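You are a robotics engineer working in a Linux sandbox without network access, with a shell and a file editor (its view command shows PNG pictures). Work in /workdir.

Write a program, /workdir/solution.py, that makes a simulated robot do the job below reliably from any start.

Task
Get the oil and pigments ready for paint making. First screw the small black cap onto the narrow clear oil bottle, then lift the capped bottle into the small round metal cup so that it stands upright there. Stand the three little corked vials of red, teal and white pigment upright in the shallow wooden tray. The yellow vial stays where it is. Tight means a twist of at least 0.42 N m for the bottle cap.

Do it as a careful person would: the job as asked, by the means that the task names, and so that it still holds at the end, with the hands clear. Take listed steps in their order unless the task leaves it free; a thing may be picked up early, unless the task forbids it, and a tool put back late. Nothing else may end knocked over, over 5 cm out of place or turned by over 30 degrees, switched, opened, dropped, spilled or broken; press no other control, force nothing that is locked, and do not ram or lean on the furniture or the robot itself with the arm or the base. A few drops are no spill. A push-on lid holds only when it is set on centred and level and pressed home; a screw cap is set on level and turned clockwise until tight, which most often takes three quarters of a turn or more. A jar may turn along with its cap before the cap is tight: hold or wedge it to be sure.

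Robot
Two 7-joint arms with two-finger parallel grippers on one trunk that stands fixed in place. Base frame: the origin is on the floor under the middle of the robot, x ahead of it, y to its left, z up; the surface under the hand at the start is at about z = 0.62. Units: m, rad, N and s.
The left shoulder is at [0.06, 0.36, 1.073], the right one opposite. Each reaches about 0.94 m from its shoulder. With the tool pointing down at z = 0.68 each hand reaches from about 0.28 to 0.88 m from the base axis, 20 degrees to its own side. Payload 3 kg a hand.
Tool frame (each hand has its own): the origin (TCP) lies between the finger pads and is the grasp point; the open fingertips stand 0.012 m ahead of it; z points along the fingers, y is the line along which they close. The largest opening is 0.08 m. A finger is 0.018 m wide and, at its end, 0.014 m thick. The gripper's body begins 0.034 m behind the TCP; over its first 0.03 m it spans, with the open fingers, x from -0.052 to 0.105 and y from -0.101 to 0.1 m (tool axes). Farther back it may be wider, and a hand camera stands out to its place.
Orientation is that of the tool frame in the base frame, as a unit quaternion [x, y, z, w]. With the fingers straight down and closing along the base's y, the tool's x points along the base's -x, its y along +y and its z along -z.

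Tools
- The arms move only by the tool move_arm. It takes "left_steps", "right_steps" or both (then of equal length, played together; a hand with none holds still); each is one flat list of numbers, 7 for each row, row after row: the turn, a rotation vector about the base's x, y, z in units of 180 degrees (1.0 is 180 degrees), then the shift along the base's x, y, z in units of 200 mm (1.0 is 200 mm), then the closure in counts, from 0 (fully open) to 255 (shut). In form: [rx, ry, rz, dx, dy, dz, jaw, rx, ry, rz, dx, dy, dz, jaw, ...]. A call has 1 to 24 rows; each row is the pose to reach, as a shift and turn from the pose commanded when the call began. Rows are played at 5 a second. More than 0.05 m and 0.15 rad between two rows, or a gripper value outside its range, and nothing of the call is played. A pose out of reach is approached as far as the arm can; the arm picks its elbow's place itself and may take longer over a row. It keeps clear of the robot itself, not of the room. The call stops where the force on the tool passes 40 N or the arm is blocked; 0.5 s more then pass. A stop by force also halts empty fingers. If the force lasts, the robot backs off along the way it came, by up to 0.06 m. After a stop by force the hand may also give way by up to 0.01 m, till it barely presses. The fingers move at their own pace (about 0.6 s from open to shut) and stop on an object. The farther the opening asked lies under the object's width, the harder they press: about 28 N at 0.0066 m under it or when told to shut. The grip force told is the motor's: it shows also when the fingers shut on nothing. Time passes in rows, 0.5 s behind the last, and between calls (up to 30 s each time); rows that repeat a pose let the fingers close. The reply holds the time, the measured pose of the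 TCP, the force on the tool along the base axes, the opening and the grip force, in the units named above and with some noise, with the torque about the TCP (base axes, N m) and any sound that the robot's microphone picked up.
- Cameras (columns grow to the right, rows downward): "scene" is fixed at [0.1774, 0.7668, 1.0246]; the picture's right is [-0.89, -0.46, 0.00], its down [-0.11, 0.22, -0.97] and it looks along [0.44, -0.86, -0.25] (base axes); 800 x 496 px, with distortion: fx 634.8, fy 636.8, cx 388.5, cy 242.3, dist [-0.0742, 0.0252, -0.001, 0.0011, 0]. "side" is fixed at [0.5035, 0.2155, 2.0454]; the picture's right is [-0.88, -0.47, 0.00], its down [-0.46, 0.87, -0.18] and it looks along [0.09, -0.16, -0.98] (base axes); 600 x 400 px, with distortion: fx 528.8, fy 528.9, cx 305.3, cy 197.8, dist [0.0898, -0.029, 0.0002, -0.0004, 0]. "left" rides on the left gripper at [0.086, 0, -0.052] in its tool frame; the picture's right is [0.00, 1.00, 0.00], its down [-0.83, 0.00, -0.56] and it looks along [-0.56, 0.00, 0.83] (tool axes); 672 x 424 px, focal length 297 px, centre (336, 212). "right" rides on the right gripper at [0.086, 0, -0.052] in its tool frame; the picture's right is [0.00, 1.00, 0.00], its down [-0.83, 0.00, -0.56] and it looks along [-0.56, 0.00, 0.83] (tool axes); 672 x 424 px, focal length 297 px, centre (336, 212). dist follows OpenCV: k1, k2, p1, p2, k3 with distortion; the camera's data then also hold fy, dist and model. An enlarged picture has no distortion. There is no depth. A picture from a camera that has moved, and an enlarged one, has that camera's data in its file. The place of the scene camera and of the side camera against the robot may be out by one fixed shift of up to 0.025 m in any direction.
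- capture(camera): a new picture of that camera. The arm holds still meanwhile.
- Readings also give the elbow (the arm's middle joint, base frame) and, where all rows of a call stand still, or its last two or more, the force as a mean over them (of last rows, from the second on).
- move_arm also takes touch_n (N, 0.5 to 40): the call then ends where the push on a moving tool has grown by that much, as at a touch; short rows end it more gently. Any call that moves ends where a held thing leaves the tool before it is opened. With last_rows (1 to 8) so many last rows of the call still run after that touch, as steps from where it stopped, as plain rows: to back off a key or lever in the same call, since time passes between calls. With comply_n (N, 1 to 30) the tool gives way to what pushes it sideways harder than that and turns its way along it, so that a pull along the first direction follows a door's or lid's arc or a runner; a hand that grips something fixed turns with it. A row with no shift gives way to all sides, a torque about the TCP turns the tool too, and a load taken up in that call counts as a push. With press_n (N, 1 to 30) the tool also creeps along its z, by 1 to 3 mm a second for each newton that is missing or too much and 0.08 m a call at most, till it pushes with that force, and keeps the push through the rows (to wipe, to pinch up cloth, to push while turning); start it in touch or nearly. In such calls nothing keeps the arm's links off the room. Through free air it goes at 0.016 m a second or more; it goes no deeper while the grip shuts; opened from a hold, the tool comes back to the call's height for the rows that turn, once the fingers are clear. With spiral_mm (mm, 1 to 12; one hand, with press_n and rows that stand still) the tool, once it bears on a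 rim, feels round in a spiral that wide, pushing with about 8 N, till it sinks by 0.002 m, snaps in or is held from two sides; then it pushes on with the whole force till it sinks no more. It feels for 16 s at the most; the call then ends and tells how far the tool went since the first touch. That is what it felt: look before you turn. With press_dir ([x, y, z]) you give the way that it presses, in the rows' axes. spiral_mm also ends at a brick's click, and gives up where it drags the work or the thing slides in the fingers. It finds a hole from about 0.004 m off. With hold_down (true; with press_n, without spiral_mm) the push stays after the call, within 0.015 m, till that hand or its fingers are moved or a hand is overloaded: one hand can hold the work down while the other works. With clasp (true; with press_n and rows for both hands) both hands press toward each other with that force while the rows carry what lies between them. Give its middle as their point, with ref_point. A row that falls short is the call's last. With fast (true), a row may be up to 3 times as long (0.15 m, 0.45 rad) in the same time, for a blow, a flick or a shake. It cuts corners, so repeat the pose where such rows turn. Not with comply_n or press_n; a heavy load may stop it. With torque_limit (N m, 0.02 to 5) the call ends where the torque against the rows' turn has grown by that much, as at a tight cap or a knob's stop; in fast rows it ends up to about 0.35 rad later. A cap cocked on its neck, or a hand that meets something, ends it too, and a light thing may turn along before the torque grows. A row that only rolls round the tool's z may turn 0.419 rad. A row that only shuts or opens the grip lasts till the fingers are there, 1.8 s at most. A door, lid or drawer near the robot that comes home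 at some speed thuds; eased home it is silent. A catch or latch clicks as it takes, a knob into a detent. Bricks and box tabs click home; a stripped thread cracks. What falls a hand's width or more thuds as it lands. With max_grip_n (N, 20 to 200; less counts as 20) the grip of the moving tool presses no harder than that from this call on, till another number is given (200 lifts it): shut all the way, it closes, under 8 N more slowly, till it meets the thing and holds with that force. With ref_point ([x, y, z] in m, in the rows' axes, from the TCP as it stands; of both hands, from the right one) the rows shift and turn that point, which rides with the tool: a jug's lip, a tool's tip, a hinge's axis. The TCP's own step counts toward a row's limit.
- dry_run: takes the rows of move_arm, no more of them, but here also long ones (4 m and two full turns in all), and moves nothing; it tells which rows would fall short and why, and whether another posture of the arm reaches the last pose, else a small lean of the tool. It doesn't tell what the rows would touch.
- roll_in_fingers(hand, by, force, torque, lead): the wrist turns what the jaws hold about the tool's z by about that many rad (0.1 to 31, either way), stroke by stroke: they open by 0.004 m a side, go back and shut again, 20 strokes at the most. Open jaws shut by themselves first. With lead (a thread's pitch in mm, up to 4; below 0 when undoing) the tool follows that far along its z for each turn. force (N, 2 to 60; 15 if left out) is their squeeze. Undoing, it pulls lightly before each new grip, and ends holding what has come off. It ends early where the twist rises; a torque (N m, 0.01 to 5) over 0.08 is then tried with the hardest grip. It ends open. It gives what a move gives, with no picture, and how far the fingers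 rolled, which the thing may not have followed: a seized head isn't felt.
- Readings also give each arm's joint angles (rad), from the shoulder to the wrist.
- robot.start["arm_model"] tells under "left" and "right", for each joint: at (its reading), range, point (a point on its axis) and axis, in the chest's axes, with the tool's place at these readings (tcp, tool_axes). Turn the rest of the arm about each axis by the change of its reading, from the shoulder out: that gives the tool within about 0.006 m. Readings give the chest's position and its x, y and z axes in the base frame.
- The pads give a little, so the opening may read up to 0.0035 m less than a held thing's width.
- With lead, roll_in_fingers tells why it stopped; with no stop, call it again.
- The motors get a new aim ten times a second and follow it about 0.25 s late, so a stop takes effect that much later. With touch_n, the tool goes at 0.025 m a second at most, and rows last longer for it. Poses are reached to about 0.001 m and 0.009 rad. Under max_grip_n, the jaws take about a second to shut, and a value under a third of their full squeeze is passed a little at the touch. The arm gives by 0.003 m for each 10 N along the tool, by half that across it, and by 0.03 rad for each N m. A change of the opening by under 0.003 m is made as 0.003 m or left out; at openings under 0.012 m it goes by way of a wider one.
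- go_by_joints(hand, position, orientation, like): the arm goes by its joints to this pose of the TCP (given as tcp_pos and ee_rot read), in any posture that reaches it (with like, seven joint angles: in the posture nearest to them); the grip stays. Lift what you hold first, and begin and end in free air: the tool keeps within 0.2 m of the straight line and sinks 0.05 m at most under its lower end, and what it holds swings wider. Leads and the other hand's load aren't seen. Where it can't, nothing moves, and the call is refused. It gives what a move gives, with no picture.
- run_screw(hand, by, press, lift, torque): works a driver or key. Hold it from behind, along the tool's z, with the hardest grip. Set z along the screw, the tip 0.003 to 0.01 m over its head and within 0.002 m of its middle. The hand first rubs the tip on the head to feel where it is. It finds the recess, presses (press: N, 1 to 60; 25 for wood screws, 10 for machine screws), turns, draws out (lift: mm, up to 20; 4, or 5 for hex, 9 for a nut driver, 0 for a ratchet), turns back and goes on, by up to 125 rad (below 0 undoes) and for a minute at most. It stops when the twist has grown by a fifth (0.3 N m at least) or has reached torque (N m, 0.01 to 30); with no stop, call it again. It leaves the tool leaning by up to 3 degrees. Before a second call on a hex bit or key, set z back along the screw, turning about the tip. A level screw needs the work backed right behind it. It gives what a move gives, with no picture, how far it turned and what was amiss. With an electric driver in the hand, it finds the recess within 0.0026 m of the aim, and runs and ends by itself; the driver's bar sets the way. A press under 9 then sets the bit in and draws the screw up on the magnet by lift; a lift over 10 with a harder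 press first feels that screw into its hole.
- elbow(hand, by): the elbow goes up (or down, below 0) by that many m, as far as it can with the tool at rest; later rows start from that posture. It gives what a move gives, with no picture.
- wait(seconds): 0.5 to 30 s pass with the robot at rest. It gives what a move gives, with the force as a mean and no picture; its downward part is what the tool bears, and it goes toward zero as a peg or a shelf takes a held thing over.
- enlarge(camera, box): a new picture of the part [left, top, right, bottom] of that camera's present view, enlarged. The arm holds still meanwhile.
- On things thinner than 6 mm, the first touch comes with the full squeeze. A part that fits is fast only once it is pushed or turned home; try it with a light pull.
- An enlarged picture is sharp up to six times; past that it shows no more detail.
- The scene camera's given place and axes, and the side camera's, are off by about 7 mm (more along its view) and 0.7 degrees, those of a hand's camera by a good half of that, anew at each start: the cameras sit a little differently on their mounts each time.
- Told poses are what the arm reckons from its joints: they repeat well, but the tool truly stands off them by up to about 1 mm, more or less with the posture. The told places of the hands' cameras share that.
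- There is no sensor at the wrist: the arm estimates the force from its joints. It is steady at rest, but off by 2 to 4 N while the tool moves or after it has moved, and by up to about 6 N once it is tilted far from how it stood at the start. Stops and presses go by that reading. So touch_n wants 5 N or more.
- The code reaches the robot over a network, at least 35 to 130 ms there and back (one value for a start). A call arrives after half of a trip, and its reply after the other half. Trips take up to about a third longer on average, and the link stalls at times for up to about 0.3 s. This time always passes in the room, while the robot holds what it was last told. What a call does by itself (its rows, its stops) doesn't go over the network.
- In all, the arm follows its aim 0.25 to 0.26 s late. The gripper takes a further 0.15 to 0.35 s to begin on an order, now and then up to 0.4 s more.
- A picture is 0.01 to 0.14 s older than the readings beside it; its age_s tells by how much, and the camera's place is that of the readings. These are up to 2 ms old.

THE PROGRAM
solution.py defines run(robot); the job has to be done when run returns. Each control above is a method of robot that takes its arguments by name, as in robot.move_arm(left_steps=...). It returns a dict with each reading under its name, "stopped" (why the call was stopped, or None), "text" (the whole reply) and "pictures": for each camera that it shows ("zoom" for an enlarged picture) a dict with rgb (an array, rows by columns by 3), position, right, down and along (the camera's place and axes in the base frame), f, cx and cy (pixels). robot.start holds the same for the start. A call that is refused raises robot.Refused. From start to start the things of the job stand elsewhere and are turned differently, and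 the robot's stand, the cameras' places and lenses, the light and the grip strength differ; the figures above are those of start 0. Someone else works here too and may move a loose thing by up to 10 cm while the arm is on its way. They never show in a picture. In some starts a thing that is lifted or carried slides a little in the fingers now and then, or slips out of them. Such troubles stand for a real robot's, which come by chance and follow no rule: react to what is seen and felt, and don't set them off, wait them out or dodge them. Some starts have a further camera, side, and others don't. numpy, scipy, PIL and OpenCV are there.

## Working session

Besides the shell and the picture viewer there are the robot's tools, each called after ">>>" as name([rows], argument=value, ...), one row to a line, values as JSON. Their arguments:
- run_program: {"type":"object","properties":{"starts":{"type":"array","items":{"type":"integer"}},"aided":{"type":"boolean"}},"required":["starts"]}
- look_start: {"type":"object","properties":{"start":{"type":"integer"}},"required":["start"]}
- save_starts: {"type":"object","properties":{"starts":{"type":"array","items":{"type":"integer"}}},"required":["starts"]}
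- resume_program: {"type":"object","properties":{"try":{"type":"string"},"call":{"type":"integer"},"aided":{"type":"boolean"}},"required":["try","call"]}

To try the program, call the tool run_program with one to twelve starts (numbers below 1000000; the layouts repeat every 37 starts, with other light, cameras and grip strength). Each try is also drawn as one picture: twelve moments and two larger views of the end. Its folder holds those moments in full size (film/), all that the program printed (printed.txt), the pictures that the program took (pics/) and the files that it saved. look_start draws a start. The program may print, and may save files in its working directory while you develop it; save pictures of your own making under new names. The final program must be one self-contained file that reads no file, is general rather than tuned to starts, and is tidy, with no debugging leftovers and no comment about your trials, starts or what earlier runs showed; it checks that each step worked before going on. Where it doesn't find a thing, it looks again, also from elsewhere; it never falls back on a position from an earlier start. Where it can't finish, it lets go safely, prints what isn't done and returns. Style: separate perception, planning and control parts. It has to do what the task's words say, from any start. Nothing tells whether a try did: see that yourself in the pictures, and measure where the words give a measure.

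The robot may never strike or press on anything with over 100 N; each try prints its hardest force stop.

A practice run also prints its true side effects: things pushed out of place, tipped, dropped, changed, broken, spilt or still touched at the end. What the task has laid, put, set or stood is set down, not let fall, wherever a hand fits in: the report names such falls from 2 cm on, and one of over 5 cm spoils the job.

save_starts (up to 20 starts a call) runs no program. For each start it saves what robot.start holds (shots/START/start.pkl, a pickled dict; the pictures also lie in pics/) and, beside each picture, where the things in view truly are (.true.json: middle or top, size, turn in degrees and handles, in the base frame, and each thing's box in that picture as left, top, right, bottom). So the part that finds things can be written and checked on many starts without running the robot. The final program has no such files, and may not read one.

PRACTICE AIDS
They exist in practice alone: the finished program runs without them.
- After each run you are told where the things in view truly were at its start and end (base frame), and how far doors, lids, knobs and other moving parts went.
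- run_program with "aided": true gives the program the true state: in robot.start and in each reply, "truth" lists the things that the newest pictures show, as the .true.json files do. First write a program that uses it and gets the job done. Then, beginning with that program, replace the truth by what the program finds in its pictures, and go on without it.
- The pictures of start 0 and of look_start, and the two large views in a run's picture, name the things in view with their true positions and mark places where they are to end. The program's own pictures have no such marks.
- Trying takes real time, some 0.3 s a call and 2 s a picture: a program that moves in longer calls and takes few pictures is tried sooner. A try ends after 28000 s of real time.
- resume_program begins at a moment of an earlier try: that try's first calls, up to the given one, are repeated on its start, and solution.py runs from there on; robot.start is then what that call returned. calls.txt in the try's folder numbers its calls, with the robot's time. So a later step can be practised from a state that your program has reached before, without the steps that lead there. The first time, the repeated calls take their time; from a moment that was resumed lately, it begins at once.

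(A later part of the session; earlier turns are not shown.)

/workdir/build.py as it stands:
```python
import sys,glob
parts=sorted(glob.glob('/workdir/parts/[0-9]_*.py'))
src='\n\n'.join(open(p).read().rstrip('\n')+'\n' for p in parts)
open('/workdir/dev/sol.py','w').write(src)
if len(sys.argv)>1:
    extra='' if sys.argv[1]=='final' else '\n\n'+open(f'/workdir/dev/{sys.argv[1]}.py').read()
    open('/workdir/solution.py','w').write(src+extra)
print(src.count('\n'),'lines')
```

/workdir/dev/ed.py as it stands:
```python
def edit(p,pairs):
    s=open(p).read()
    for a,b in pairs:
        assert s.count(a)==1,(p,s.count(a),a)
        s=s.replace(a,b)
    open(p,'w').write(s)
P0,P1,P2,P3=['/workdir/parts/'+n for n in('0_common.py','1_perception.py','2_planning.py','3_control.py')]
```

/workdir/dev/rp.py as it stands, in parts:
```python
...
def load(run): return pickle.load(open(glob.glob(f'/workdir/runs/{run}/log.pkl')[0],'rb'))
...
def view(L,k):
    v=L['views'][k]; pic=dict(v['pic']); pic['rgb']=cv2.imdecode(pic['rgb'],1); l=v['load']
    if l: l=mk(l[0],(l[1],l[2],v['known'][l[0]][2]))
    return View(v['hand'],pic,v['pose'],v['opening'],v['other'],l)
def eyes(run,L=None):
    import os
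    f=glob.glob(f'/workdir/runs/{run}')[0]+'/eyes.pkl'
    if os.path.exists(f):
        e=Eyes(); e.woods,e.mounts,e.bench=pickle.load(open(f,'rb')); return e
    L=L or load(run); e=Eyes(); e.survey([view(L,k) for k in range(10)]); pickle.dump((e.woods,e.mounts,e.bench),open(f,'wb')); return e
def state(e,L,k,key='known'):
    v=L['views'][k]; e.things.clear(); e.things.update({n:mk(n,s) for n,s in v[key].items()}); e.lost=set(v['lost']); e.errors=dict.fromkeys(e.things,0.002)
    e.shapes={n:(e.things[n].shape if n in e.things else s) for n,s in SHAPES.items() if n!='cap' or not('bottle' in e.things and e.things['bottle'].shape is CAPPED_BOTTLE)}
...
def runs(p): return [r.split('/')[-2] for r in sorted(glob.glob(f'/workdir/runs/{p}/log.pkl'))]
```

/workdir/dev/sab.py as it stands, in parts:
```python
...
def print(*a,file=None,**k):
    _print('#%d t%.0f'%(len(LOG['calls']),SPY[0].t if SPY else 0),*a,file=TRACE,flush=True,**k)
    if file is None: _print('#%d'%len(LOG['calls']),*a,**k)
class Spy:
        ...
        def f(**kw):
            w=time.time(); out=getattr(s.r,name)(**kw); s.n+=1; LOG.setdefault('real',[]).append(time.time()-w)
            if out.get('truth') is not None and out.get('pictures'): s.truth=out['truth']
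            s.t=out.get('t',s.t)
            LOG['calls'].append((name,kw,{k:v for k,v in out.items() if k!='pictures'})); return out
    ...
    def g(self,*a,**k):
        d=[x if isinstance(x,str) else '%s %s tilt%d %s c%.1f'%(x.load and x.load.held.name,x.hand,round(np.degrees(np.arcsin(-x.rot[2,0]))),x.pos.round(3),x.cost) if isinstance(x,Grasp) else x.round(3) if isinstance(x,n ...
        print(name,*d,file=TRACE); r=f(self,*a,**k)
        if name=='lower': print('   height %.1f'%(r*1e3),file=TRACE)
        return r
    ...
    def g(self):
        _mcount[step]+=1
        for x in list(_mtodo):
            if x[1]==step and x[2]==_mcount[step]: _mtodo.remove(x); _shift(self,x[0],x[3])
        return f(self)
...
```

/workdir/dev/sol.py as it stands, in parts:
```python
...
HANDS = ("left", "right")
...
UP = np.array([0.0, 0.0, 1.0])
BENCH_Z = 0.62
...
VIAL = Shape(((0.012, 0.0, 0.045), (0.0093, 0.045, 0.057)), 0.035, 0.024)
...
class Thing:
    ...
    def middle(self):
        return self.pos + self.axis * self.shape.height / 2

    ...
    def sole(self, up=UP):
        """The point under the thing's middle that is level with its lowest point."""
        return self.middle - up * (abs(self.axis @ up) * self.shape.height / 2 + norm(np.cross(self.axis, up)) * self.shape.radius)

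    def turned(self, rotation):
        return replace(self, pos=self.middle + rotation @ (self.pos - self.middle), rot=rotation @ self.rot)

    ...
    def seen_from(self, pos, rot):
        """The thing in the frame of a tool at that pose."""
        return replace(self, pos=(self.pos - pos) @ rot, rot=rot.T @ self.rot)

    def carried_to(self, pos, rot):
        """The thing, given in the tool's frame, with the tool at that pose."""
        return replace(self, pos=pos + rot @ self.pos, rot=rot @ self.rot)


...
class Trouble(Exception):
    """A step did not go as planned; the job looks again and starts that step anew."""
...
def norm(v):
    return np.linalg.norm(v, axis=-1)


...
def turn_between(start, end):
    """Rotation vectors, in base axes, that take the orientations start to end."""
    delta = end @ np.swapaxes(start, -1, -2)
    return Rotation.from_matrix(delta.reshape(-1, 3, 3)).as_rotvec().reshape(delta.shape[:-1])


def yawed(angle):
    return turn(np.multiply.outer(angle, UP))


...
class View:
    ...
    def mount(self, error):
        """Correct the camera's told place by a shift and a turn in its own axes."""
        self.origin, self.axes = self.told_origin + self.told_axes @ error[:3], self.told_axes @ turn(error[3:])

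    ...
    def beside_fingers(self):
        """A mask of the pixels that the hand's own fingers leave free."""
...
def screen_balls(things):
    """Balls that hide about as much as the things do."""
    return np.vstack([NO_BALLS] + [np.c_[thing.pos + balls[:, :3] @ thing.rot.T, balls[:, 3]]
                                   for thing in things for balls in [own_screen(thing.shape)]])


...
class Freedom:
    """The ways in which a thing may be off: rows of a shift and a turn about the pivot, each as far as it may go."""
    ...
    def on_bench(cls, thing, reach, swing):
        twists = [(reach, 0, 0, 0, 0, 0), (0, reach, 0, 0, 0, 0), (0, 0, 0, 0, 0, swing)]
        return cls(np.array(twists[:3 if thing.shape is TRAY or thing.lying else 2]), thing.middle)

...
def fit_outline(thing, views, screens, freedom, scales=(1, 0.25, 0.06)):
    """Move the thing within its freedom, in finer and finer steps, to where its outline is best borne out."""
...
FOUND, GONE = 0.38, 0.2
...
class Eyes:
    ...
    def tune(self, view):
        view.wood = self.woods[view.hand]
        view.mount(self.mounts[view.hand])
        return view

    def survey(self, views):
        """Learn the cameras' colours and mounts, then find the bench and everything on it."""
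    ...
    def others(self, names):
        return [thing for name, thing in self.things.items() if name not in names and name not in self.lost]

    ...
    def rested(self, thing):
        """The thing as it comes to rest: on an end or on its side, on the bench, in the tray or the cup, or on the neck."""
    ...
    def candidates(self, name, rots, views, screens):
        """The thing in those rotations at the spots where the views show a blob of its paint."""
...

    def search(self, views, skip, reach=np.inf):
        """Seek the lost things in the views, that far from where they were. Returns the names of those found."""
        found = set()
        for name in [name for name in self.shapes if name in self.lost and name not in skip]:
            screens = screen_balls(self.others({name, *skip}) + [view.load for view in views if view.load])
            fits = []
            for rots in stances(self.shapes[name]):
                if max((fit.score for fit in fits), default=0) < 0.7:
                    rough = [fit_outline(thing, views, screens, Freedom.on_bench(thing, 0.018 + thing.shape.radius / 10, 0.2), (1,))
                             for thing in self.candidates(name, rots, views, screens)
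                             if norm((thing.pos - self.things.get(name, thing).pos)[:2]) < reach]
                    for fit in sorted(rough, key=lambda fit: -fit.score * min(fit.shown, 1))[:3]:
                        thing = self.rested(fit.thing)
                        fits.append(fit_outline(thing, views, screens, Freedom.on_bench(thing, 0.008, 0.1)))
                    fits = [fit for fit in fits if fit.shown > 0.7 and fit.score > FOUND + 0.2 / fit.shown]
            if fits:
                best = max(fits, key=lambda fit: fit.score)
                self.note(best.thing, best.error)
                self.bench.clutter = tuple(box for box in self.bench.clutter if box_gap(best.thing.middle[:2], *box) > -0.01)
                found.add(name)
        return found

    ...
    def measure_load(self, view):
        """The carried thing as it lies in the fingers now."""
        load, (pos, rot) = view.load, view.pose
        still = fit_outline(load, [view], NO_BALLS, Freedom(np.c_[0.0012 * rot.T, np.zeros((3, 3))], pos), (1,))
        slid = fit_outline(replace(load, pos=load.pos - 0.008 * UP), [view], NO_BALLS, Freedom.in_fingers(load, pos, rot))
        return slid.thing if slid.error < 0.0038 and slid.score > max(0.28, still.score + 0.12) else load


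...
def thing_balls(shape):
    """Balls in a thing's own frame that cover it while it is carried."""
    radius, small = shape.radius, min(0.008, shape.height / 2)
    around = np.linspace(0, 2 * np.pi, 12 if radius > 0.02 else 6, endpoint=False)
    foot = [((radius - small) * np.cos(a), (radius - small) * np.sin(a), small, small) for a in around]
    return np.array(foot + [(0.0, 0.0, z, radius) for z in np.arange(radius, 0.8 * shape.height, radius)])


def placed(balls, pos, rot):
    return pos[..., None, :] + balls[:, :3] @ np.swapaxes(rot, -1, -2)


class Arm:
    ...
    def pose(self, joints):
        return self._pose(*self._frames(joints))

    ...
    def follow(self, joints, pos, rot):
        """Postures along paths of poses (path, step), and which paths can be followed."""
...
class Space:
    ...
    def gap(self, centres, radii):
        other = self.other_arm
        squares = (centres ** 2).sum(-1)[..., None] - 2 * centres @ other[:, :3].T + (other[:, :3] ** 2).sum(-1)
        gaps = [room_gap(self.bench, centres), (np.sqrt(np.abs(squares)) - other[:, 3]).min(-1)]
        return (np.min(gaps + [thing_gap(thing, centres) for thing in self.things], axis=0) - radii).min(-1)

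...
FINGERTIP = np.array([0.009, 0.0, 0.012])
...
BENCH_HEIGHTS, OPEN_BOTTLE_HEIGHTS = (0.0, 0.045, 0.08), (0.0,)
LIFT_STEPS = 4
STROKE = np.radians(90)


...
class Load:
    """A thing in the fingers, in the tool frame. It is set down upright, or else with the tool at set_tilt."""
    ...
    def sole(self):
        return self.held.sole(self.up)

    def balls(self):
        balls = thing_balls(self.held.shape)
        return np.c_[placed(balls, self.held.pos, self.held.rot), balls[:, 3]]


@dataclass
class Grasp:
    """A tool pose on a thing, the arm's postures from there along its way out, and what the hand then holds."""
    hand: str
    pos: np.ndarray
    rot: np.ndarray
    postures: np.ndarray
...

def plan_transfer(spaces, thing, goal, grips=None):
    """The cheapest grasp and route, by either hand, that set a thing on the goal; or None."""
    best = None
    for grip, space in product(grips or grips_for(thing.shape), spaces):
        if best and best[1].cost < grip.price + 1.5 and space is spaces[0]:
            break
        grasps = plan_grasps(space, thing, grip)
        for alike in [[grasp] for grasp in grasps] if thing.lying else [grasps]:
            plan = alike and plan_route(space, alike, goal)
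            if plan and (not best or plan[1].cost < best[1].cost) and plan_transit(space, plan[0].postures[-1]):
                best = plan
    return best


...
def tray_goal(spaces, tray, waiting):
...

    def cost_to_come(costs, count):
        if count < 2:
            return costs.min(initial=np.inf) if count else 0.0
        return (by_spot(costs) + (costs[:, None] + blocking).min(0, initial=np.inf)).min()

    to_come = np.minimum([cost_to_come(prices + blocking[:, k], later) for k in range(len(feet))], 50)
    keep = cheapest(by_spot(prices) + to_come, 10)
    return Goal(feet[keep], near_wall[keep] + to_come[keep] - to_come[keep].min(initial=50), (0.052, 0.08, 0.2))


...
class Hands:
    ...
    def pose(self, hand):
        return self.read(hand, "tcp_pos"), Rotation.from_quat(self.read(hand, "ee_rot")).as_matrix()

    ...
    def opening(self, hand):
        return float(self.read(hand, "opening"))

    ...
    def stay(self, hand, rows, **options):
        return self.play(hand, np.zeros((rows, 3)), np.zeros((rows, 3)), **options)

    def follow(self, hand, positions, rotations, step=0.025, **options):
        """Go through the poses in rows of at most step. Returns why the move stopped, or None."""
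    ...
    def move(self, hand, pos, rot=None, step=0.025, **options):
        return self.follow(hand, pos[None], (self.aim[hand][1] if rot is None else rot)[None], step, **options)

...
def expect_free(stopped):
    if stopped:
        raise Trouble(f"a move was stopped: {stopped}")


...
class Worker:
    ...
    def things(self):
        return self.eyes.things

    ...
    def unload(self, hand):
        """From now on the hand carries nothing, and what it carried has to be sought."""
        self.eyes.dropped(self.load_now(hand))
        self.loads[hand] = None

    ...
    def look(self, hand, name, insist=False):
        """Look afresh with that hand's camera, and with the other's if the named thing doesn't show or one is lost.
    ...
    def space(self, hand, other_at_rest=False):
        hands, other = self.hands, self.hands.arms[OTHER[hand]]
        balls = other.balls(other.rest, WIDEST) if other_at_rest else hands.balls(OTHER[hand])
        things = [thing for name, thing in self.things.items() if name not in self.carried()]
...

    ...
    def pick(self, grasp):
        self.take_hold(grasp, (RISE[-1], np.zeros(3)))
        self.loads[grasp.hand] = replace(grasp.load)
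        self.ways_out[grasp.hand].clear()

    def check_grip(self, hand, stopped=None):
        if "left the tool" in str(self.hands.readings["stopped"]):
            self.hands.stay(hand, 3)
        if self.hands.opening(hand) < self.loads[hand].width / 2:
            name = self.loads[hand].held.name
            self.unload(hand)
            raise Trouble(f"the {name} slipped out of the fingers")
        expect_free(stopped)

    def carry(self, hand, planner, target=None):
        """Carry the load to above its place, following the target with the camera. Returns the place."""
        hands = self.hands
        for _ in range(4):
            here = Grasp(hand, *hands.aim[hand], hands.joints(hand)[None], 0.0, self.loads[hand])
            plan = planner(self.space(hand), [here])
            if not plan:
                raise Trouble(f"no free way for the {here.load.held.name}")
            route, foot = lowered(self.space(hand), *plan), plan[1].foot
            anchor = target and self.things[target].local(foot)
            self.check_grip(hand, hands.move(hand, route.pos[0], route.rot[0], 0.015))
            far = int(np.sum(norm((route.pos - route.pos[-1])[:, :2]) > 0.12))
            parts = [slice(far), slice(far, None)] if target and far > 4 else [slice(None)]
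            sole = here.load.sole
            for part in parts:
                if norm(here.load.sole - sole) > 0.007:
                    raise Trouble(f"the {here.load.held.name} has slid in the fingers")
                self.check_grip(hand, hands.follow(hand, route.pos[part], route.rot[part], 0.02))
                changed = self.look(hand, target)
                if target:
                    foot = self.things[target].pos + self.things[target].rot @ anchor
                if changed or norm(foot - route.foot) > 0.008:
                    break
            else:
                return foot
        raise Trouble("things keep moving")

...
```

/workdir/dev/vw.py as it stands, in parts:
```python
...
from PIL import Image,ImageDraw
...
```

View /workdir/pics/m.png

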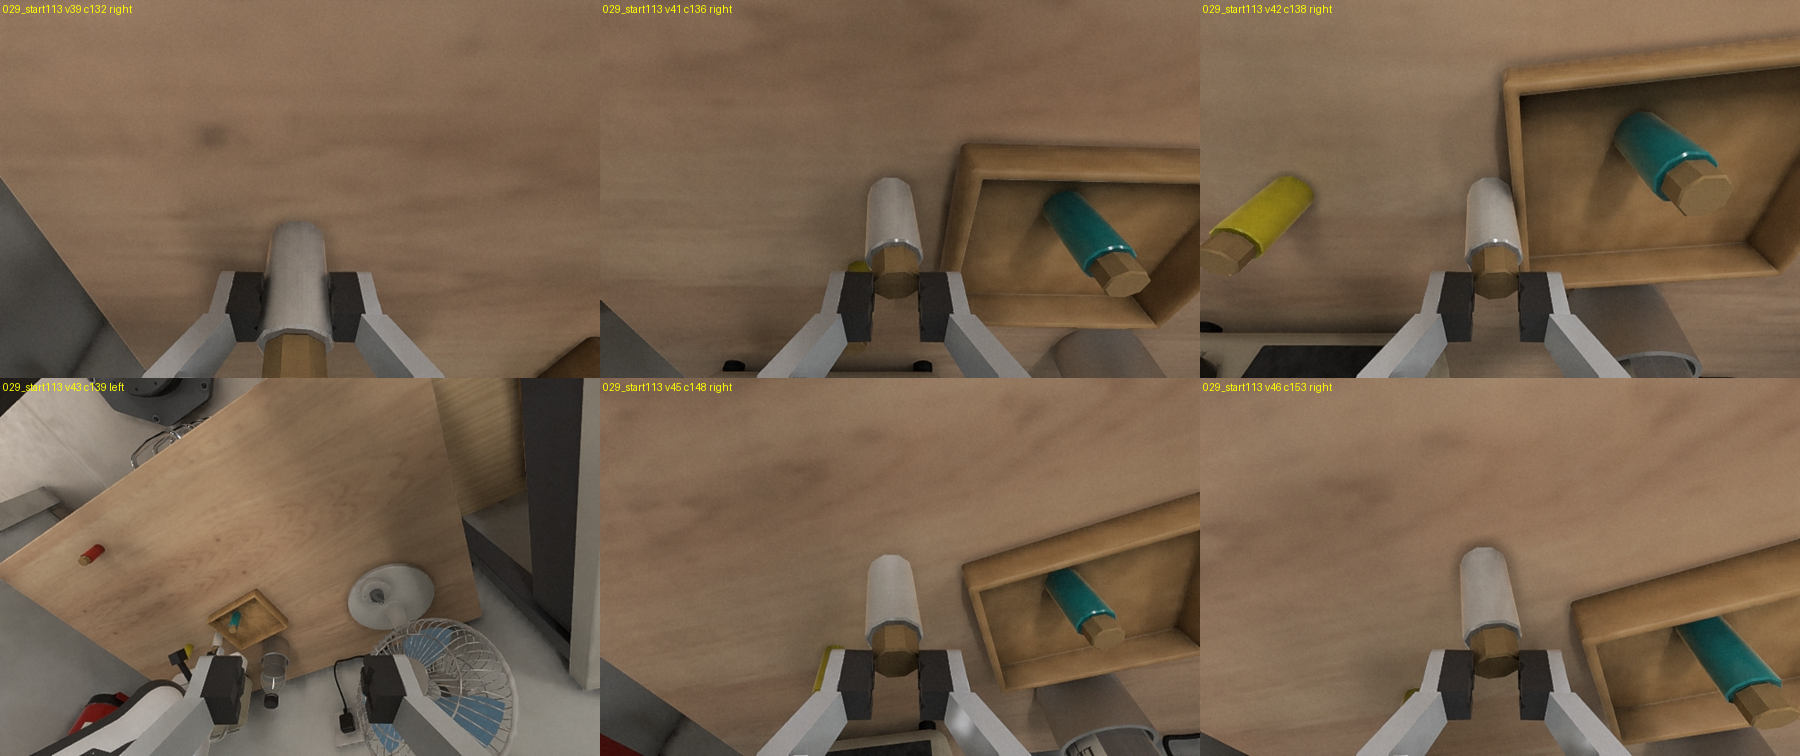

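```bash
cd /workdir; cat dev/mksab.py; cat dev/ed.py; cat dev/sab*.py | head -80; python3 dev/vw.py 3 600 029_start119:40 029_start119:54 029_start124:33
```

```text
import sys,subprocess
R=lambda n:open('/workdir/dev/'+n).read()
open('/workdir/dev/sab.py','w').write(R('spy.py')+'\n'+R('sab_part.py').replace('__SAB__',sys.argv[1])+'\n'+R('mov_part.py').replace('__MOV__',sys.argv[2] if len(sys.argv)>2 else '{}'))
subprocess.run(['python3','/workdir/build.py','sab'])
def edit(p,pairs):
    s=open(p).read()
    for a,b in pairs:
        assert s.count(a)==1,(p,s.count(a),a)
        s=s.replace(a,b)
    open(p,'w').write(s)
P0,P1,P2,P3=['/workdir/parts/'+n for n in('0_common.py','1_perception.py','2_planning.py','3_control.py')]
# ---- dev: records views and calls
import pickle, time, os
LOG=dict(views=[],calls=[])
TRACE=open('trace.txt','w'); _print=print; SPY=[]
START=int(os.getcwd().split('start')[-1]) if 'start' in os.getcwd() else -1
def print(*a,file=None,**k):
    _print('#%d t%.0f'%(len(LOG['calls']),SPY[0].t if SPY else 0),*a,file=TRACE,flush=True,**k)
    if file is None: _print('#%d'%len(LOG['calls']),*a,**k)
class Spy:
    def __init__(s,r): s.r=r; s.start=r.start; s.Refused=r.Refused; s.truth=r.start.get('truth'); s.t=0; s.n=0; LOG['start']={k:v for k,v in r.start.items() if k!='pictures'}; SPY.append(s)
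    def __getattr__(s,name):
        def f(**kw):
            w=time.time(); out=getattr(s.r,name)(**kw); s.n+=1; LOG.setdefault('real',[]).append(time.time()-w)
            if out.get('truth') is not None and out.get('pictures'): s.truth=out['truth']
            s.t=out.get('t',s.t)
            LOG['calls'].append((name,kw,{k:v for k,v in out.items() if k!='pictures'})); return out
        return f
_vinit=View.__init__
def vinit(self,hand,picture,*a): _vinit(self,hand,picture,*a); self.picture=picture
View.__init__=vinit
def _state(things): return {n:(t.pos.copy(),t.rot.copy(),t.shape is CAPPED_BOTTLE) for n,t in things.items()}
_view=Worker.view
def view(self,hand,picture=None):
    v=_view(self,hand,picture); v.truth=self.robot.truth; v.index=len(LOG['views']); pic=dict(v.picture); pic['rgb']=cv2.imencode('.png',pic['rgb'])[1]
    L=v.load
    LOG['views'].append(dict(hand=hand,pic=pic,pose=self.hands.pose(hand),opening=self.hands.opening(hand),other=v.other_arm,load=L and (L.name,L.pos,L.rot),truth=v.truth,t=self.robot.t,call=self.robot.n,
        carried=self.carried(),known=_state(self.things),lost=set(self.eyes.lost)))
    return v
Worker.view=view
_update=Eyes.update
_search=Eyes.search
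def update(self,views,skip,*a,f=_update):
    old=dict(self.things); lost=set(self.lost); seen=f(self,views,skip,*a); k=(views if f is _update else views[-1]).index
    if k==9 and f is _search: return seen
    LOG['views'][k].update(after=_state(self.things),seen=set(seen))
    for n in self.lost-lost: print('  v%d lost'%k,n,file=TRACE)
    for n in seen:
        t=self.things[n]
        if n in lost or norm(t.middle-old[n].middle)>0.004 or t.axis@old[n].axis<0.95: print('  v%d'%k,n,'found' if n in lost else 'moved %.1f'%(1e3*norm(t.middle-old[n].middle)),t.middle.round(3),t.axis.round(2),file=TRACE)
    return seen
Eyes.update=update; Eyes.search=lambda self,*a: update(self,*a,f=_search)
_ml=Eyes.measure_load
def ml(self,v):
    t=_ml(self,v); d=(t.pos-v.load.pos)@v.pose[1]*1e3
    if norm(d)>1.5: print('  v%d slid'%v.index,t.name,d.round(1),'tilt %.0f'%np.degrees(norm(turn_between(t.rot,v.load.rot))),file=TRACE)
    return t
Eyes.measure_load=ml
def _trace(name):
    f=getattr(Worker,name)
    def g(self,*a,**k):
        d=[x if isinstance(x,str) else '%s %s tilt%d %s c%.1f'%(x.load and x.load.held.name,x.hand,round(np.degrees(np.arcsin(-x.rot[2,0]))),x.pos.round(3),x.cost) if isinstance(x,Grasp) else x.round(3) if isinstance(x,np.ndarray) else '' for x in a]
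        print(name,*d,file=TRACE); r=f(self,*a,**k)
        if name=='lower': print('   height %.1f'%(r*1e3),file=TRACE)
        return r
    setattr(Worker,name,g)
for _n in('pick','set_down','hold_bottle','overview','stand_up','put_aside','screw_cap'): _trace(_n)
_lower=Worker.lower
def lower(self,*a): r=_lower(self,*a); print('   height %.1f'%(r*1e3),file=TRACE); return r
Worker.lower=lower
_run=run
def run(robot):
    t=time.time(); s=Spy(robot)
    try: _run(s)
    finally:
        pickle.dump(LOG,open('log.pkl','wb')); print('END views',len(LOG['views']),'sim %.0f real %.0f'%(s.t,time.time()-t))

# ---- dev: lets things fall on purpose.  start: [(name or 'vial', 'start'|'end', tilt, height of the sole, nth carry)]
SAB={
19:[('cap','end',0,0.178,1),('vial','end',40,0.02,1)],
20:[('cap','start',75,0.04,1)],
22:[('cap','end',0,0.2,1),('vial','end',40,0.02,2)],
21:[('capped','start',40,0.005,1)],
18:[('cap','start',40,0.12,1),('vial','end',35,0.02,3)],
10:[('capped','end',0,0.08,1),('vial','end',0,0.052,2)]}
_todo=list(SAB.get(START,[])); _count=Counter()
def _drop(self,hand,tilt,height):
    H=self.hands; pos,rot=H.aim[hand]; load=self.loads[hand]; sp=self.space(hand); best=None
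    for yaw in (0,0.5,-0.5,1,-1,1.6,-1.6):
      for sign in (1,-1):
        r=yawed(yaw)@rot@turn(np.radians([0,sign*tilt,0])); z=BENCH_Z+height+pos[2]-load.held.carried_to(pos,r).sole()[2]
```

View /workdir/pics/m.png

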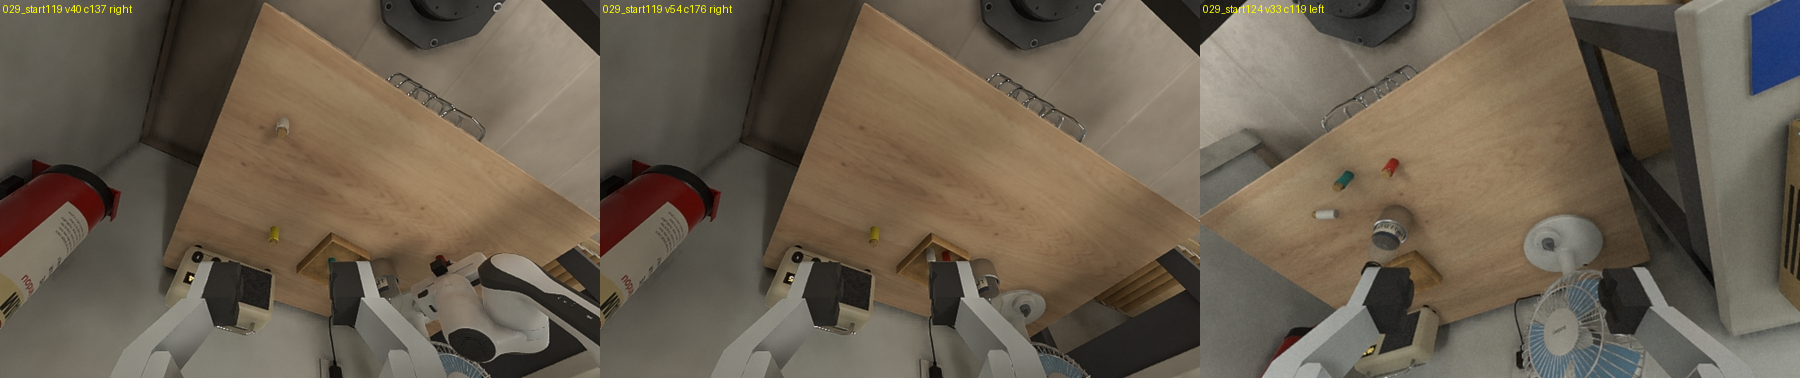

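```bash
cd /workdir/dev; export OMP_NUM_THREADS=1 OPENBLAS_NUM_THREADS=1; cat sab_part.py; cat > t10.py <<'E'
from rp import *
import cv2
ims=[]
for r,k in (('029_start119',40),('029_start124',33),('029_start113',41),('029_start116',30),('029_start121',30),('029_start118',40)):
    L=load(r); e=eyes(r,L); v=view(L,k); im=cv2.imdecode(L['views'][k]['pic']['rgb'],1)[...,::-1].copy()
    a=v.clear.copy(); e.tune(v); b=v.beside_fingers(); print(r,(e.mounts[v.hand]*1e3).round(1))
    for m,c in((a,(0,0,255)),(b,(0,255,0))):
        cs,_=cv2.findContours(np.uint8(m<.5),cv2.RETR_LIST,cv2.CHAIN_APPROX_NONE); cv2.drawContours(im,cs,-1,c,1)
    ims.append(im[250:424,60:612])
cv2.imwrite('../pics/m.png',np.vstack([np.hstack(ims[i:i+2]) for i in (0,2,4)]))
E
python3 t10.py
```

```text
# ---- dev: lets things fall on purpose.  start: [(name or 'vial', 'start'|'end', tilt, height of the sole, nth carry)]
SAB=__SAB__
_todo=list(SAB.get(START,[])); _count=Counter()
def _drop(self,hand,tilt,height):
    H=self.hands; pos,rot=H.aim[hand]; load=self.loads[hand]; sp=self.space(hand); best=None
    for yaw in (0,0.5,-0.5,1,-1,1.6,-1.6):
      for sign in (1,-1):
        r=yawed(yaw)@rot@turn(np.radians([0,sign*tilt,0])); z=BENCH_Z+height+pos[2]-load.held.carried_to(pos,r).sole()[2]
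        top=np.r_[pos[:2],max(z,pos[2])+0.03]; end=np.r_[pos[:2],z]; sh=np.linspace(0,1,10)
        P=np.vstack([top]*10+[(top+end)/2,end]); R=np.concatenate([turn(np.outer(sh,turn_between(rot,r)))@rot,[r,r]])
        c=sp.path_cost(H.joints(hand)[None],P[None],R[None],0.04)[0][0]+abs(yaw)
        if np.isfinite(c) and (not best or c<best[0]): best=c,P,R
    if not best: print('SAB no pose, plain drop')
    else: H.follow(hand,best[1],best[2],0.02)
    H.set_opening(hand,0.06); H.stay(hand,3); H.set_opening(hand,0.0); print('SAB dropped',load.held.name,H.pose(hand)[0].round(3)); self.check_grip(hand)
def _maybe(self,hand,when):
    L=self.loads[hand]; n='vial' if L.held.shape is VIAL else 'capped' if L.held.shape is CAPPED_BOTTLE else L.held.name
    if when=='start': _count[n]+=1
    for x in _todo:
        if x[0]==n and x[1]==when and x[4]==_count[n]: _todo.remove(x); _drop(self,hand,x[2],x[3])
_carry=Worker.carry
def carry(self,hand,*a):
    _maybe(self,hand,'start'); r=_carry(self,hand,*a); _maybe(self,hand,'end'); return r
Worker.carry=carry
029_start119 [ 4.4  1.9 -6.4  1.9  8.4 -0.3]
029_start124 [-2.5  0.9 -3.4 -0.5 -1.7 -1.2]
029_start113 [ 1.4  0.1  2.5 -6.9 -1.5  0.5]
029_start116 [ 0.1  4.2 -3.6 -0.3  4.8 -3. ]
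029_start121 [ 3.5  3.1 -0.   2.2 -4.8 -7.2]
029_start118 [ 0.8  1.8 -5.3 -8.4  6.9 -3.6]
```

View /workdir/pics/m.png

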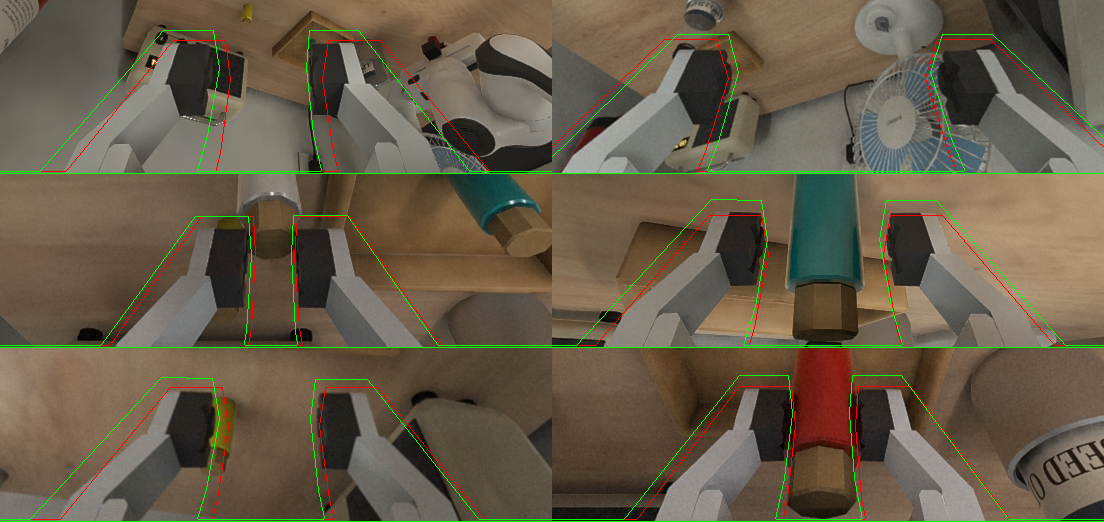

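```bash
cd /workdir/dev; cat > e1.py <<'E'
from ed import *
edit(P1,[("""        view.mount(self.mounts[view.hand])
        return view
""","""        view.mount(self.mounts[view.hand])
        view.clear = view.beside_fingers()
        return view
""")])
edit(P2,[("""LIFT_STEPS = 4
""","""LIFT_STEPS = 4
LONGEST_SLIDE, SHORT_STRETCH = 0.035, 0.03
"""),
("""    def balls(self):
        balls = thing_balls(self.held.shape)
        return np.c_[placed(balls, self.held.pos, self.held.rot), balls[:, 3]]
""","""    def balls(self):
        balls = thing_balls(self.held.shape)
        return np.c_[placed(balls, self.held.pos, self.held.rot), balls[:, 3]]

    def hanging(self, pos, rot):
        \"\"\"The held thing after it has slid down until the fingertips only just hold its top.\"\"\"
        thing = self.held.carried_to(pos, rot)
        top, fingertips = 2 * thing.middle[2] - thing.sole()[2], pos[2] - np.abs(rot[2]) @ FINGERTIP
        slide = min(top - fingertips - 0.004, thing.sole()[2] - BENCH_Z)
        return replace(thing, pos=thing.pos - slide * UP).seen_from(pos, rot)
"""),
("""def plan_transfer(spaces, thing, goal, grips=None):
""","""def stretches(space, load, pos, rot):
    \"\"\"The poses in stretches, which are short from where the load would strike something if it slid down.\"\"\"
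    balls = load.balls()
    tight = np.maximum.accumulate(space.gap(placed(balls, pos - LONGEST_SLIDE * UP, rot), balls[:, 3]) < 0)
    way = np.r_[0, np.cumsum(norm(np.diff(pos, axis=0)) * tight[1:])]
    cuts = np.flatnonzero(np.diff(np.ceil(way / SHORT_STRETCH))) + 1
    return zip(np.split(pos, cuts), np.split(rot, cuts))


def plan_transfer(spaces, thing, goal, grips=None):
"""),
("(0.052, 0.08, 0.2))","(0.054, 0.08, 0.2))")])
edit(P3,[("""        self.loads[grasp.hand] = replace(grasp.load)
""","""        self.loads[grasp.hand] = replace(grasp.load, width=self.hands.opening(grasp.hand))
"""),
("""        if "left the tool" in str(self.hands.readings["stopped"]):
            self.hands.stay(hand, 3)
        if self.hands.opening(hand) < self.loads[hand].width / 2:
            name = self.loads[hand].held.name
            self.unload(hand)
            raise Trouble(f"the {name} slipped out of the fingers")
        expect_free(stopped)
""","""        \"\"\"Feel that the fingers still hold the load, and by the same part.\"\"\"
        hands, load = self.hands, self.loads[hand]
        if "left the tool" in str(hands.readings["stopped"]):
            hands.stay(hand, 3)
        if hands.opening(hand) < load.width / 2:
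            self.unload(hand)
            raise Trouble(f"the {load.held.name} slipped out of the fingers")
        if load.held.shape is VIAL and hands.opening(hand) < load.width - 0.004:
            load.held, load.width = load.hanging(*hands.pose(hand)), hands.opening(hand)
            self.look(hand, None)
            raise Trouble(f"the {load.held.name} has slid and hangs by its cork")
        expect_free(stopped)
"""),
("""            self.check_grip(hand, hands.move(hand, route.pos[0], route.rot[0], 0.015))
""","""            guard = {"touch_n": 7} if route.pos[0, 2] < here.pos[2] - 0.002 else {}
            self.check_grip(hand, hands.move(hand, route.pos[0], route.rot[0], 0.005 if guard else 0.015, **guard))
"""),
("""                self.check_grip(hand, hands.follow(hand, route.pos[part], route.rot[part], 0.02))
""","""                for stretch in stretches(self.space(hand), here.load, route.pos[part], route.rot[part]):
                    self.check_grip(hand, hands.follow(hand, *stretch, 0.02))
""")])
E
python3 e1.py; cd ..; python3 build.py; cd dev; cat > t11.py <<'E'
from rp import *
r='029_start113'; L=load(r); e=eyes(r,L)
for k in (41,42,44,45,46):
    v=e.tune(view(L,k)); 
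    if not v.load: continue
    ld=Load(v.load.seen_from(*v.pose),0.024); h=ld.hanging(*v.pose).carried_to(*v.pose); old=v.load; v.load=h; m=e.measure_load(v)
    print(k,((h.pos-old.pos)*1e3).round(1),((m.pos-old.pos)*1e3).round(1),m.axis)
# openings while laden
import re
for r in runs('029*')+runs('023*'):
    L=load(r); out=[]; w={}
    for i,(n,kw,o) in enumerate(L['calls']):
        if n!='move_arm': continue
        for h in HANDS:
            if f'{h}_steps' in kw:
                j=kw[f'{h}_steps'][-1]; op=o[f'{h}_opening']
                if j<254: w.pop(h,None)
                elif h not in w: w[h]=op
                elif abs(op-w[h])>0.0012: out.append((i,round(w[h]*1e3,1),round(op*1e3,1))); w[h]=op
    print(r,out)
E
OMP_NUM_THREADS=1 python3 t11.py
```

```text
2052 lines
41 [  0.   0. -30.] [  0.   0. -30.] [0.002 0.    1.   ]
42 [  0.   0. -30.] [  2.6   0.  -33. ] [-0.027 -0.     1.   ]
44 [  0.    0.  -30.1] [  0.7  -0.4 -33.2] [ 0.004 -0.004  1.   ]
45 [  0.   0. -30.] [  0.   0. -30.] [0. 0. 1.]
46 [  0.    0.  -30.3] [  0.    0.  -30.3] [-0.014 -0.     1.   ]
029_start113 [(134, 23.5, 16.3)]
029_start114 []
029_start115 []
029_start116 []
029_start117 []
029_start118 []
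029_start119 []
029_start120 []
029_start121 []
029_start122 []
029_start123 []
029_start124 [(113, 23.9, 0.0)]
023_start101 []
023_start102 []
023_start103 [(24, 27.5, 0.0)]
023_start104 [(48, 32.5, 0.0)]
023_start105 []
023_start106 []
023_start107 []
023_start108 []
023_start109 []
023_start110 []
023_start111 []
023_start112 []
```

```bash
cd /workdir; grep -n "" runs/028_start18/trace.txt | sed -n 28,100p | cut -c1-140; python3 dev/vw.py 4 450 028_start18:55 028_start18:69 028_start18:73 028_start18:81
```

```text
28:#201 t364 stand_up 
29:#201 t364 pick white right tilt0 [ 0.696 -0.152  0.66 ] c2.4
30:#211 t390 set_down right [ 0.542 -0.053  0.62 ]
31:#213 t397    height 0.2
32:#216 t400 stand_up 
33:#216 t400 pick teal right tilt0 [ 0.734 -0.17   0.66 ] c0.4
34:#227 t419 set_down right [ 0.512 -0.113  0.62 ]
35:#229 t424    height 0.4
36:#232 t426 stand_up 
37:#232 t426 pick red right tilt-30 [ 0.709 -0.116  0.641] c5.9
38:#239 t443 Trouble: the hand touched something on the way to the red
39:#242 t450 overview
40:#244 t450 stand_up 
41:#244 t450 pick red right tilt-30 [ 0.709 -0.116  0.641] c7.9
42:#250 t465 Trouble: the hand touched something on the way to the red
43:#253 t472 overview
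44:#255 t472 stand_up 
45:#255 t472 pick red right tilt-30 [ 0.709 -0.115  0.641] c9.9
46:#261 t488 Trouble: the hand touched something on the way to the red
47:#264 t494 overview
48:#266 t494 stand_up 
49:#266 t494 pick red right tilt-30 [ 0.709 -0.115  0.641] c11.9
50:#272 t509 Trouble: the hand touched something on the way to the red
51:#275 t515 overview
52:#277 t515 stand_up 
53:#277 t515 pick red right tilt-30 [ 0.708 -0.115  0.641] c13.9
54:#281 t527   v81 lost red
55:#282 t527   v82 red found [ 0.718 -0.121  0.637] [ 0.14 -0.99  0.  ]
56:#282 t527 Trouble: the red is not where it was
57:#284 t534 overview
58:#286 t534 stand_up 
59:#286 t534 pick red right tilt20 [ 0.718 -0.128  0.641] c3.3
60:#296 t551 Trouble: the red slipped out of the fingers
61:#300 t558 overview
62:#302 t558   v88 red found [ 0.707 -0.103  0.637] [-0.46  0.89  0.  ]
63:#302 t558 stand_up 
64:#302 t558 Trouble: no way to stand the red up
65:#302 t558 overview
66:#304 t558 Not done: vials that do not stand in the tray: red, teal, white
67:#304 t558 END views 91 sim 558 real 1755
```

View /workdir/pics/m.png

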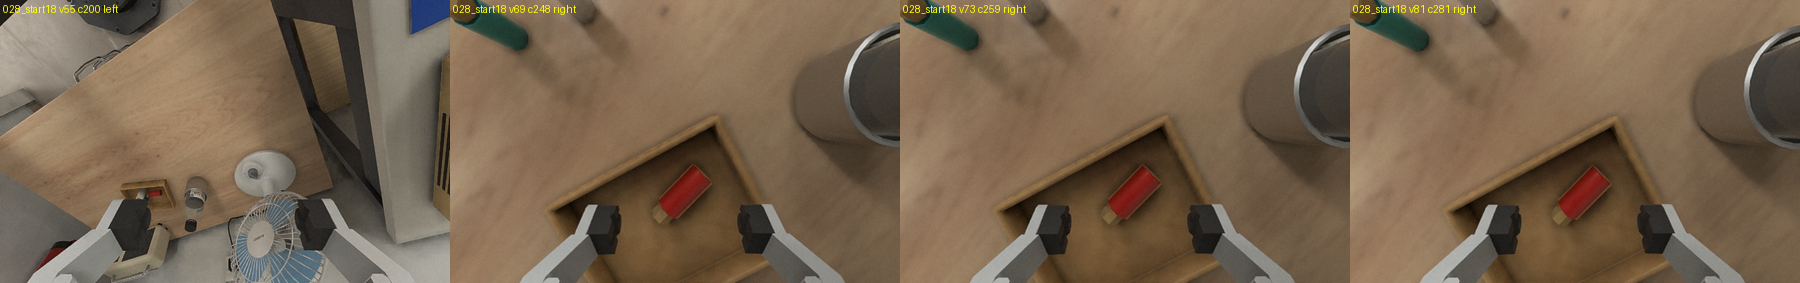

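```bash
cd /workdir/dev; cat > e2.py <<'E'
from ed import *
edit(P1,[("""                if max((fit.score for fit in fits), default=0) < 0.7:
                    rough = [fit_outline(thing, views, screens, Freedom.on_bench(thing, 0.018 + thing.shape.radius / 10, 0.2), (1,))
                             for thing in self.candidates(name, rots, views, screens)
                             if norm((thing.pos - self.things.get(name, thing).pos)[:2]) < reach]
                    for fit in sorted(rough, key=lambda fit: -fit.score * min(fit.shown, 1))[:3]:
                        thing = self.rested(fit.thing)
                        fits.append(fit_outline(thing, views, screens, Freedom.on_bench(thing, 0.008, 0.1)))
                    fits = [fit for fit in fits if fit.shown > 0.7 and fit.score > FOUND + 0.2 / fit.shown]
""","""                if max((fit.score for fit in fits), default=0) < 0.7:
                    guesses = [thing for thing in self.candidates(name, rots, views, screens)
                               if norm((thing.pos - self.things.get(name, thing).pos)[:2]) < reach]
                    fits += [fit for fit in self.best_fits(guesses, views, screens)
                             if fit.shown > 0.7 and fit.score > FOUND + min(0.2 / fit.shown, 80 * fit.error)]
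"""),
("""    def search(self, views, skip, reach=np.inf):
""","""    def best_fits(self, guesses, views, screens):
        \"\"\"Fit each guess roughly, and the best few of them finely.\"\"\"
        rough = [fit_outline(thing, views, screens, Freedom.on_bench(thing, 0.018 + thing.shape.radius / 10, 0.2), (1,))
                 for thing in guesses]
        best = [self.rested(fit.thing) for fit in sorted(rough, key=lambda fit: -fit.score * min(fit.shown, 1))[:3]]
        return [fit_outline(thing, views, screens, Freedom.on_bench(thing, 0.008, 0.1)) for thing in best]

    def search(self, views, skip, reach=np.inf):
""")])
E
cp -r ../parts ../old/parts_g; python3 e2.py; cd ..; python3 build.py; cd dev; cat > t12.py <<'E'
from rp import *
for r in runs('028*')+runs('029_start124')+runs('021*'):
    L=load(r); ks=[k for k,v in enumerate(L['views']) if any(abs(s[1][2,2])<0.7 and n not in v['lost'] and n not in v['carried'] for n,s in v['known'].items())]
    if not ks: continue
    e=eyes(r,L)
    for k in ks:
        state(e,L,k); v=e.tune(view(L,k)); skip=L['views'][k]['carried']
        for t in e.others(skip):
            if not t.lying: continue
            sc=screen_balls(e.others({t.name,*skip})+[v.load]*bool(v.load)); f=fit_outline(t,[v],sc,Freedom.on_bench(t,0.012,0.1)); d=norm(v.origin-t.middle)
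            if f.shown<0.6 or d>0.3: continue
            t0=time.time(); g=max(e.best_fits([t.turned(R) for R in yawed(np.radians(np.arange(0,360,20.)))],[v],sc),key=lambda f:f.score)
            print(r,k,t.name,'d%.2f'%d,'fit %.2f sh %.2f e%.1f'%(f.score,f.shown,1e3*f.error),'| all %.2f sh %.2f e%.1f'%(g.score,g.shown,1e3*g.error),'dyaw %.0f'%np.degrees(turn_between(f.thing.rot,g.thing.rot)[2]),'dp %.1f'%(1e3*norm(f.thing.middle-g.thing.middle)),'%.1fs'%(time.time()-t0),flush=True)
E
OMP_NUM_THREADS=1 OPENBLAS_NUM_THREADS=1 timeout 560 python3 t12.py
```

```text
2056 lines
028_start10 43 red d0.14 fit 0.85 sh 0.69 e1.1 | all 0.85 sh 0.69 e1.1 dyaw 0 dp 0.0 0.2s
028_start18 57 red d0.20 fit 0.39 sh 0.69 e1.2 | all 0.96 sh 0.38 e1.4 dyaw 37 dp 12.0 0.2s
028_start18 61 red d0.18 fit 0.40 sh 0.84 e1.0 | all 0.70 sh 0.86 e0.6 dyaw 36 dp 10.0 0.3s
028_start18 62 red d0.12 fit 0.40 sh 0.81 e1.2 | all 0.69 sh 0.83 e0.8 dyaw 34 dp 13.8 0.3s
028_start18 65 red d0.18 fit 0.37 sh 0.94 e0.7 | all 0.75 sh 0.94 e0.5 dyaw -146 dp 12.1 0.3s
028_start18 69 red d0.18 fit 0.21 sh 0.94 e1.0 | all 0.59 sh 0.88 e0.6 dyaw -136 dp 10.6 0.3s
028_start18 73 red d0.18 fit 0.27 sh 0.94 e0.9 | all 0.55 sh 0.96 e0.6 dyaw 43 dp 8.0 0.3s
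028_start18 77 red d0.18 fit 0.22 sh 0.94 e1.0 | all 0.57 sh 0.96 e0.6 dyaw 43 dp 11.4 0.3s
028_start18 81 red d0.18 fit 0.19 sh 0.94 e1.0 | all 0.60 sh 0.88 e0.6 dyaw -136 dp 9.8 0.3s
028_start18 85 red d0.15 fit 0.58 sh 0.83 e1.0 | all 0.73 sh 0.82 e0.9 dyaw -7 dp 1.3 0.2s
028_start18 86 red d0.11 fit 0.53 sh 0.69 e2.6 | all 0.56 sh 0.70 e2.4 dyaw -4 dp 3.4 0.2s
028_start19 43 teal d0.14 fit 0.84 sh 0.95 e0.6 | all 0.84 sh 0.95 e0.6 dyaw -1 dp 0.2 0.3s
028_start19 46 teal d0.15 fit 0.80 sh 0.95 e0.6 | all 0.83 sh 0.95 e0.6 dyaw -1 dp 0.1 0.3s
028_start19 47 teal d0.14 fit 0.83 sh 0.81 e0.9 | all 0.82 sh 0.81 e0.9 dyaw 0 dp 0.2 0.2s
028_start19 48 teal d0.10 fit 0.82 sh 0.68 e2.3 | all 0.82 sh 0.69 e2.3 dyaw -0 dp 0.7 0.2s
028_start22 53 red d0.15 fit 0.87 sh 0.68 e1.2 | all 0.86 sh 0.68 e1.2 dyaw -0 dp 0.4 0.2s
029_start124 35 white d0.14 fit 0.78 sh 0.81 e0.8 | all 0.80 sh 0.82 e0.9 dyaw 0 dp 0.5 0.2s
029_start124 36 white d0.11 fit 0.86 sh 0.69 e2.2 | all 0.87 sh 0.69 e2.2 dyaw 0 dp 0.6 0.2s
021_start17 25 white d0.14 fit 0.45 sh 0.81 e0.9 | all 0.56 sh 0.83 e0.9 dyaw 4 dp 1.1 0.2s
021_start17 26 white d0.10 fit 0.54 sh 0.70 e2.4 | all 0.55 sh 0.69 e2.4 dyaw 1 dp 0.8 0.2s
021_start20 33 cap d0.14 fit 1.00 sh 1.00 e0.7 | all 1.00 sh 1.00 e0.7 dyaw -179 dp 0.6 0.2s
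021_start20 34 cap d0.14 fit 1.00 sh 1.00 e0.7 | all 1.00 sh 1.00 e0.7 dyaw -0 dp 0.1 0.2s
021_start20 35 cap d0.11 fit 0.75 sh 1.00 e2.0 | all 0.81 sh 1.00 e2.0 dyaw -1 dp 2.4 0.1s
021_start20 38 cap d0.18 fit 0.99 sh 1.00 e0.5 | all 0.99 sh 1.00 e0.5 dyaw 180 dp 0.6 0.2s
021_start20 39 cap d0.10 fit 0.73 sh 1.00 e0.6 | all 0.73 sh 1.00 e0.6 dyaw -0 dp 0.2 0.1s
021_start20 45 cap d0.14 fit 1.00 sh 1.00 e0.7 | all 0.82 sh 1.00 e0.7 dyaw -17 dp 0.7 0.1s
021_start20 46 cap d0.18 fit 0.99 sh 1.00 e0.5 | all 0.99 sh 1.00 e0.5 dyaw 0 dp 0.1 0.1s
021_start20 47 cap d0.11 fit 0.84 sh 0.97 e0.5 | all 0.88 sh 0.94 e0.5 dyaw -180 dp 0.7 0.1s
021_start20 49 cap d0.18 fit 0.99 sh 1.00 e0.5 | all 0.99 sh 1.00 e0.5 dyaw -0 dp 0.1 0.1s
021_start20 50 cap d0.20 fit 1.00 sh 0.77 e1.1 | all 1.00 sh 0.75 e1.1 dyaw 0 dp 0.2 0.1s
021_start20 61 white d0.15 fit 0.54 sh 0.83 e0.9 | all 0.71 sh 0.83 e0.9 dyaw 4 dp 2.3 0.3s
021_start20 62 white d0.11 fit 0.59 sh 0.71 e1.9 | all 0.59 sh 0.72 e1.9 dyaw 1 dp 0.6 0.2s
021_start21 27 bottle d0.17 fit 0.45 sh 1.00 e0.9 | all 0.45 sh 1.00 e0.9 dyaw -0 dp 0.1 0.4s
021_start25 40 white d0.14 fit 0.78 sh 0.81 e0.9 | all 0.75 sh 0.82 e0.9 dyaw 0 dp 0.3 0.3s
021_start25 41 white d0.11 fit 0.66 sh 0.69 e2.5 | all 0.66 sh 0.69 e2.5 dyaw -0 dp 0.1 0.2s
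```

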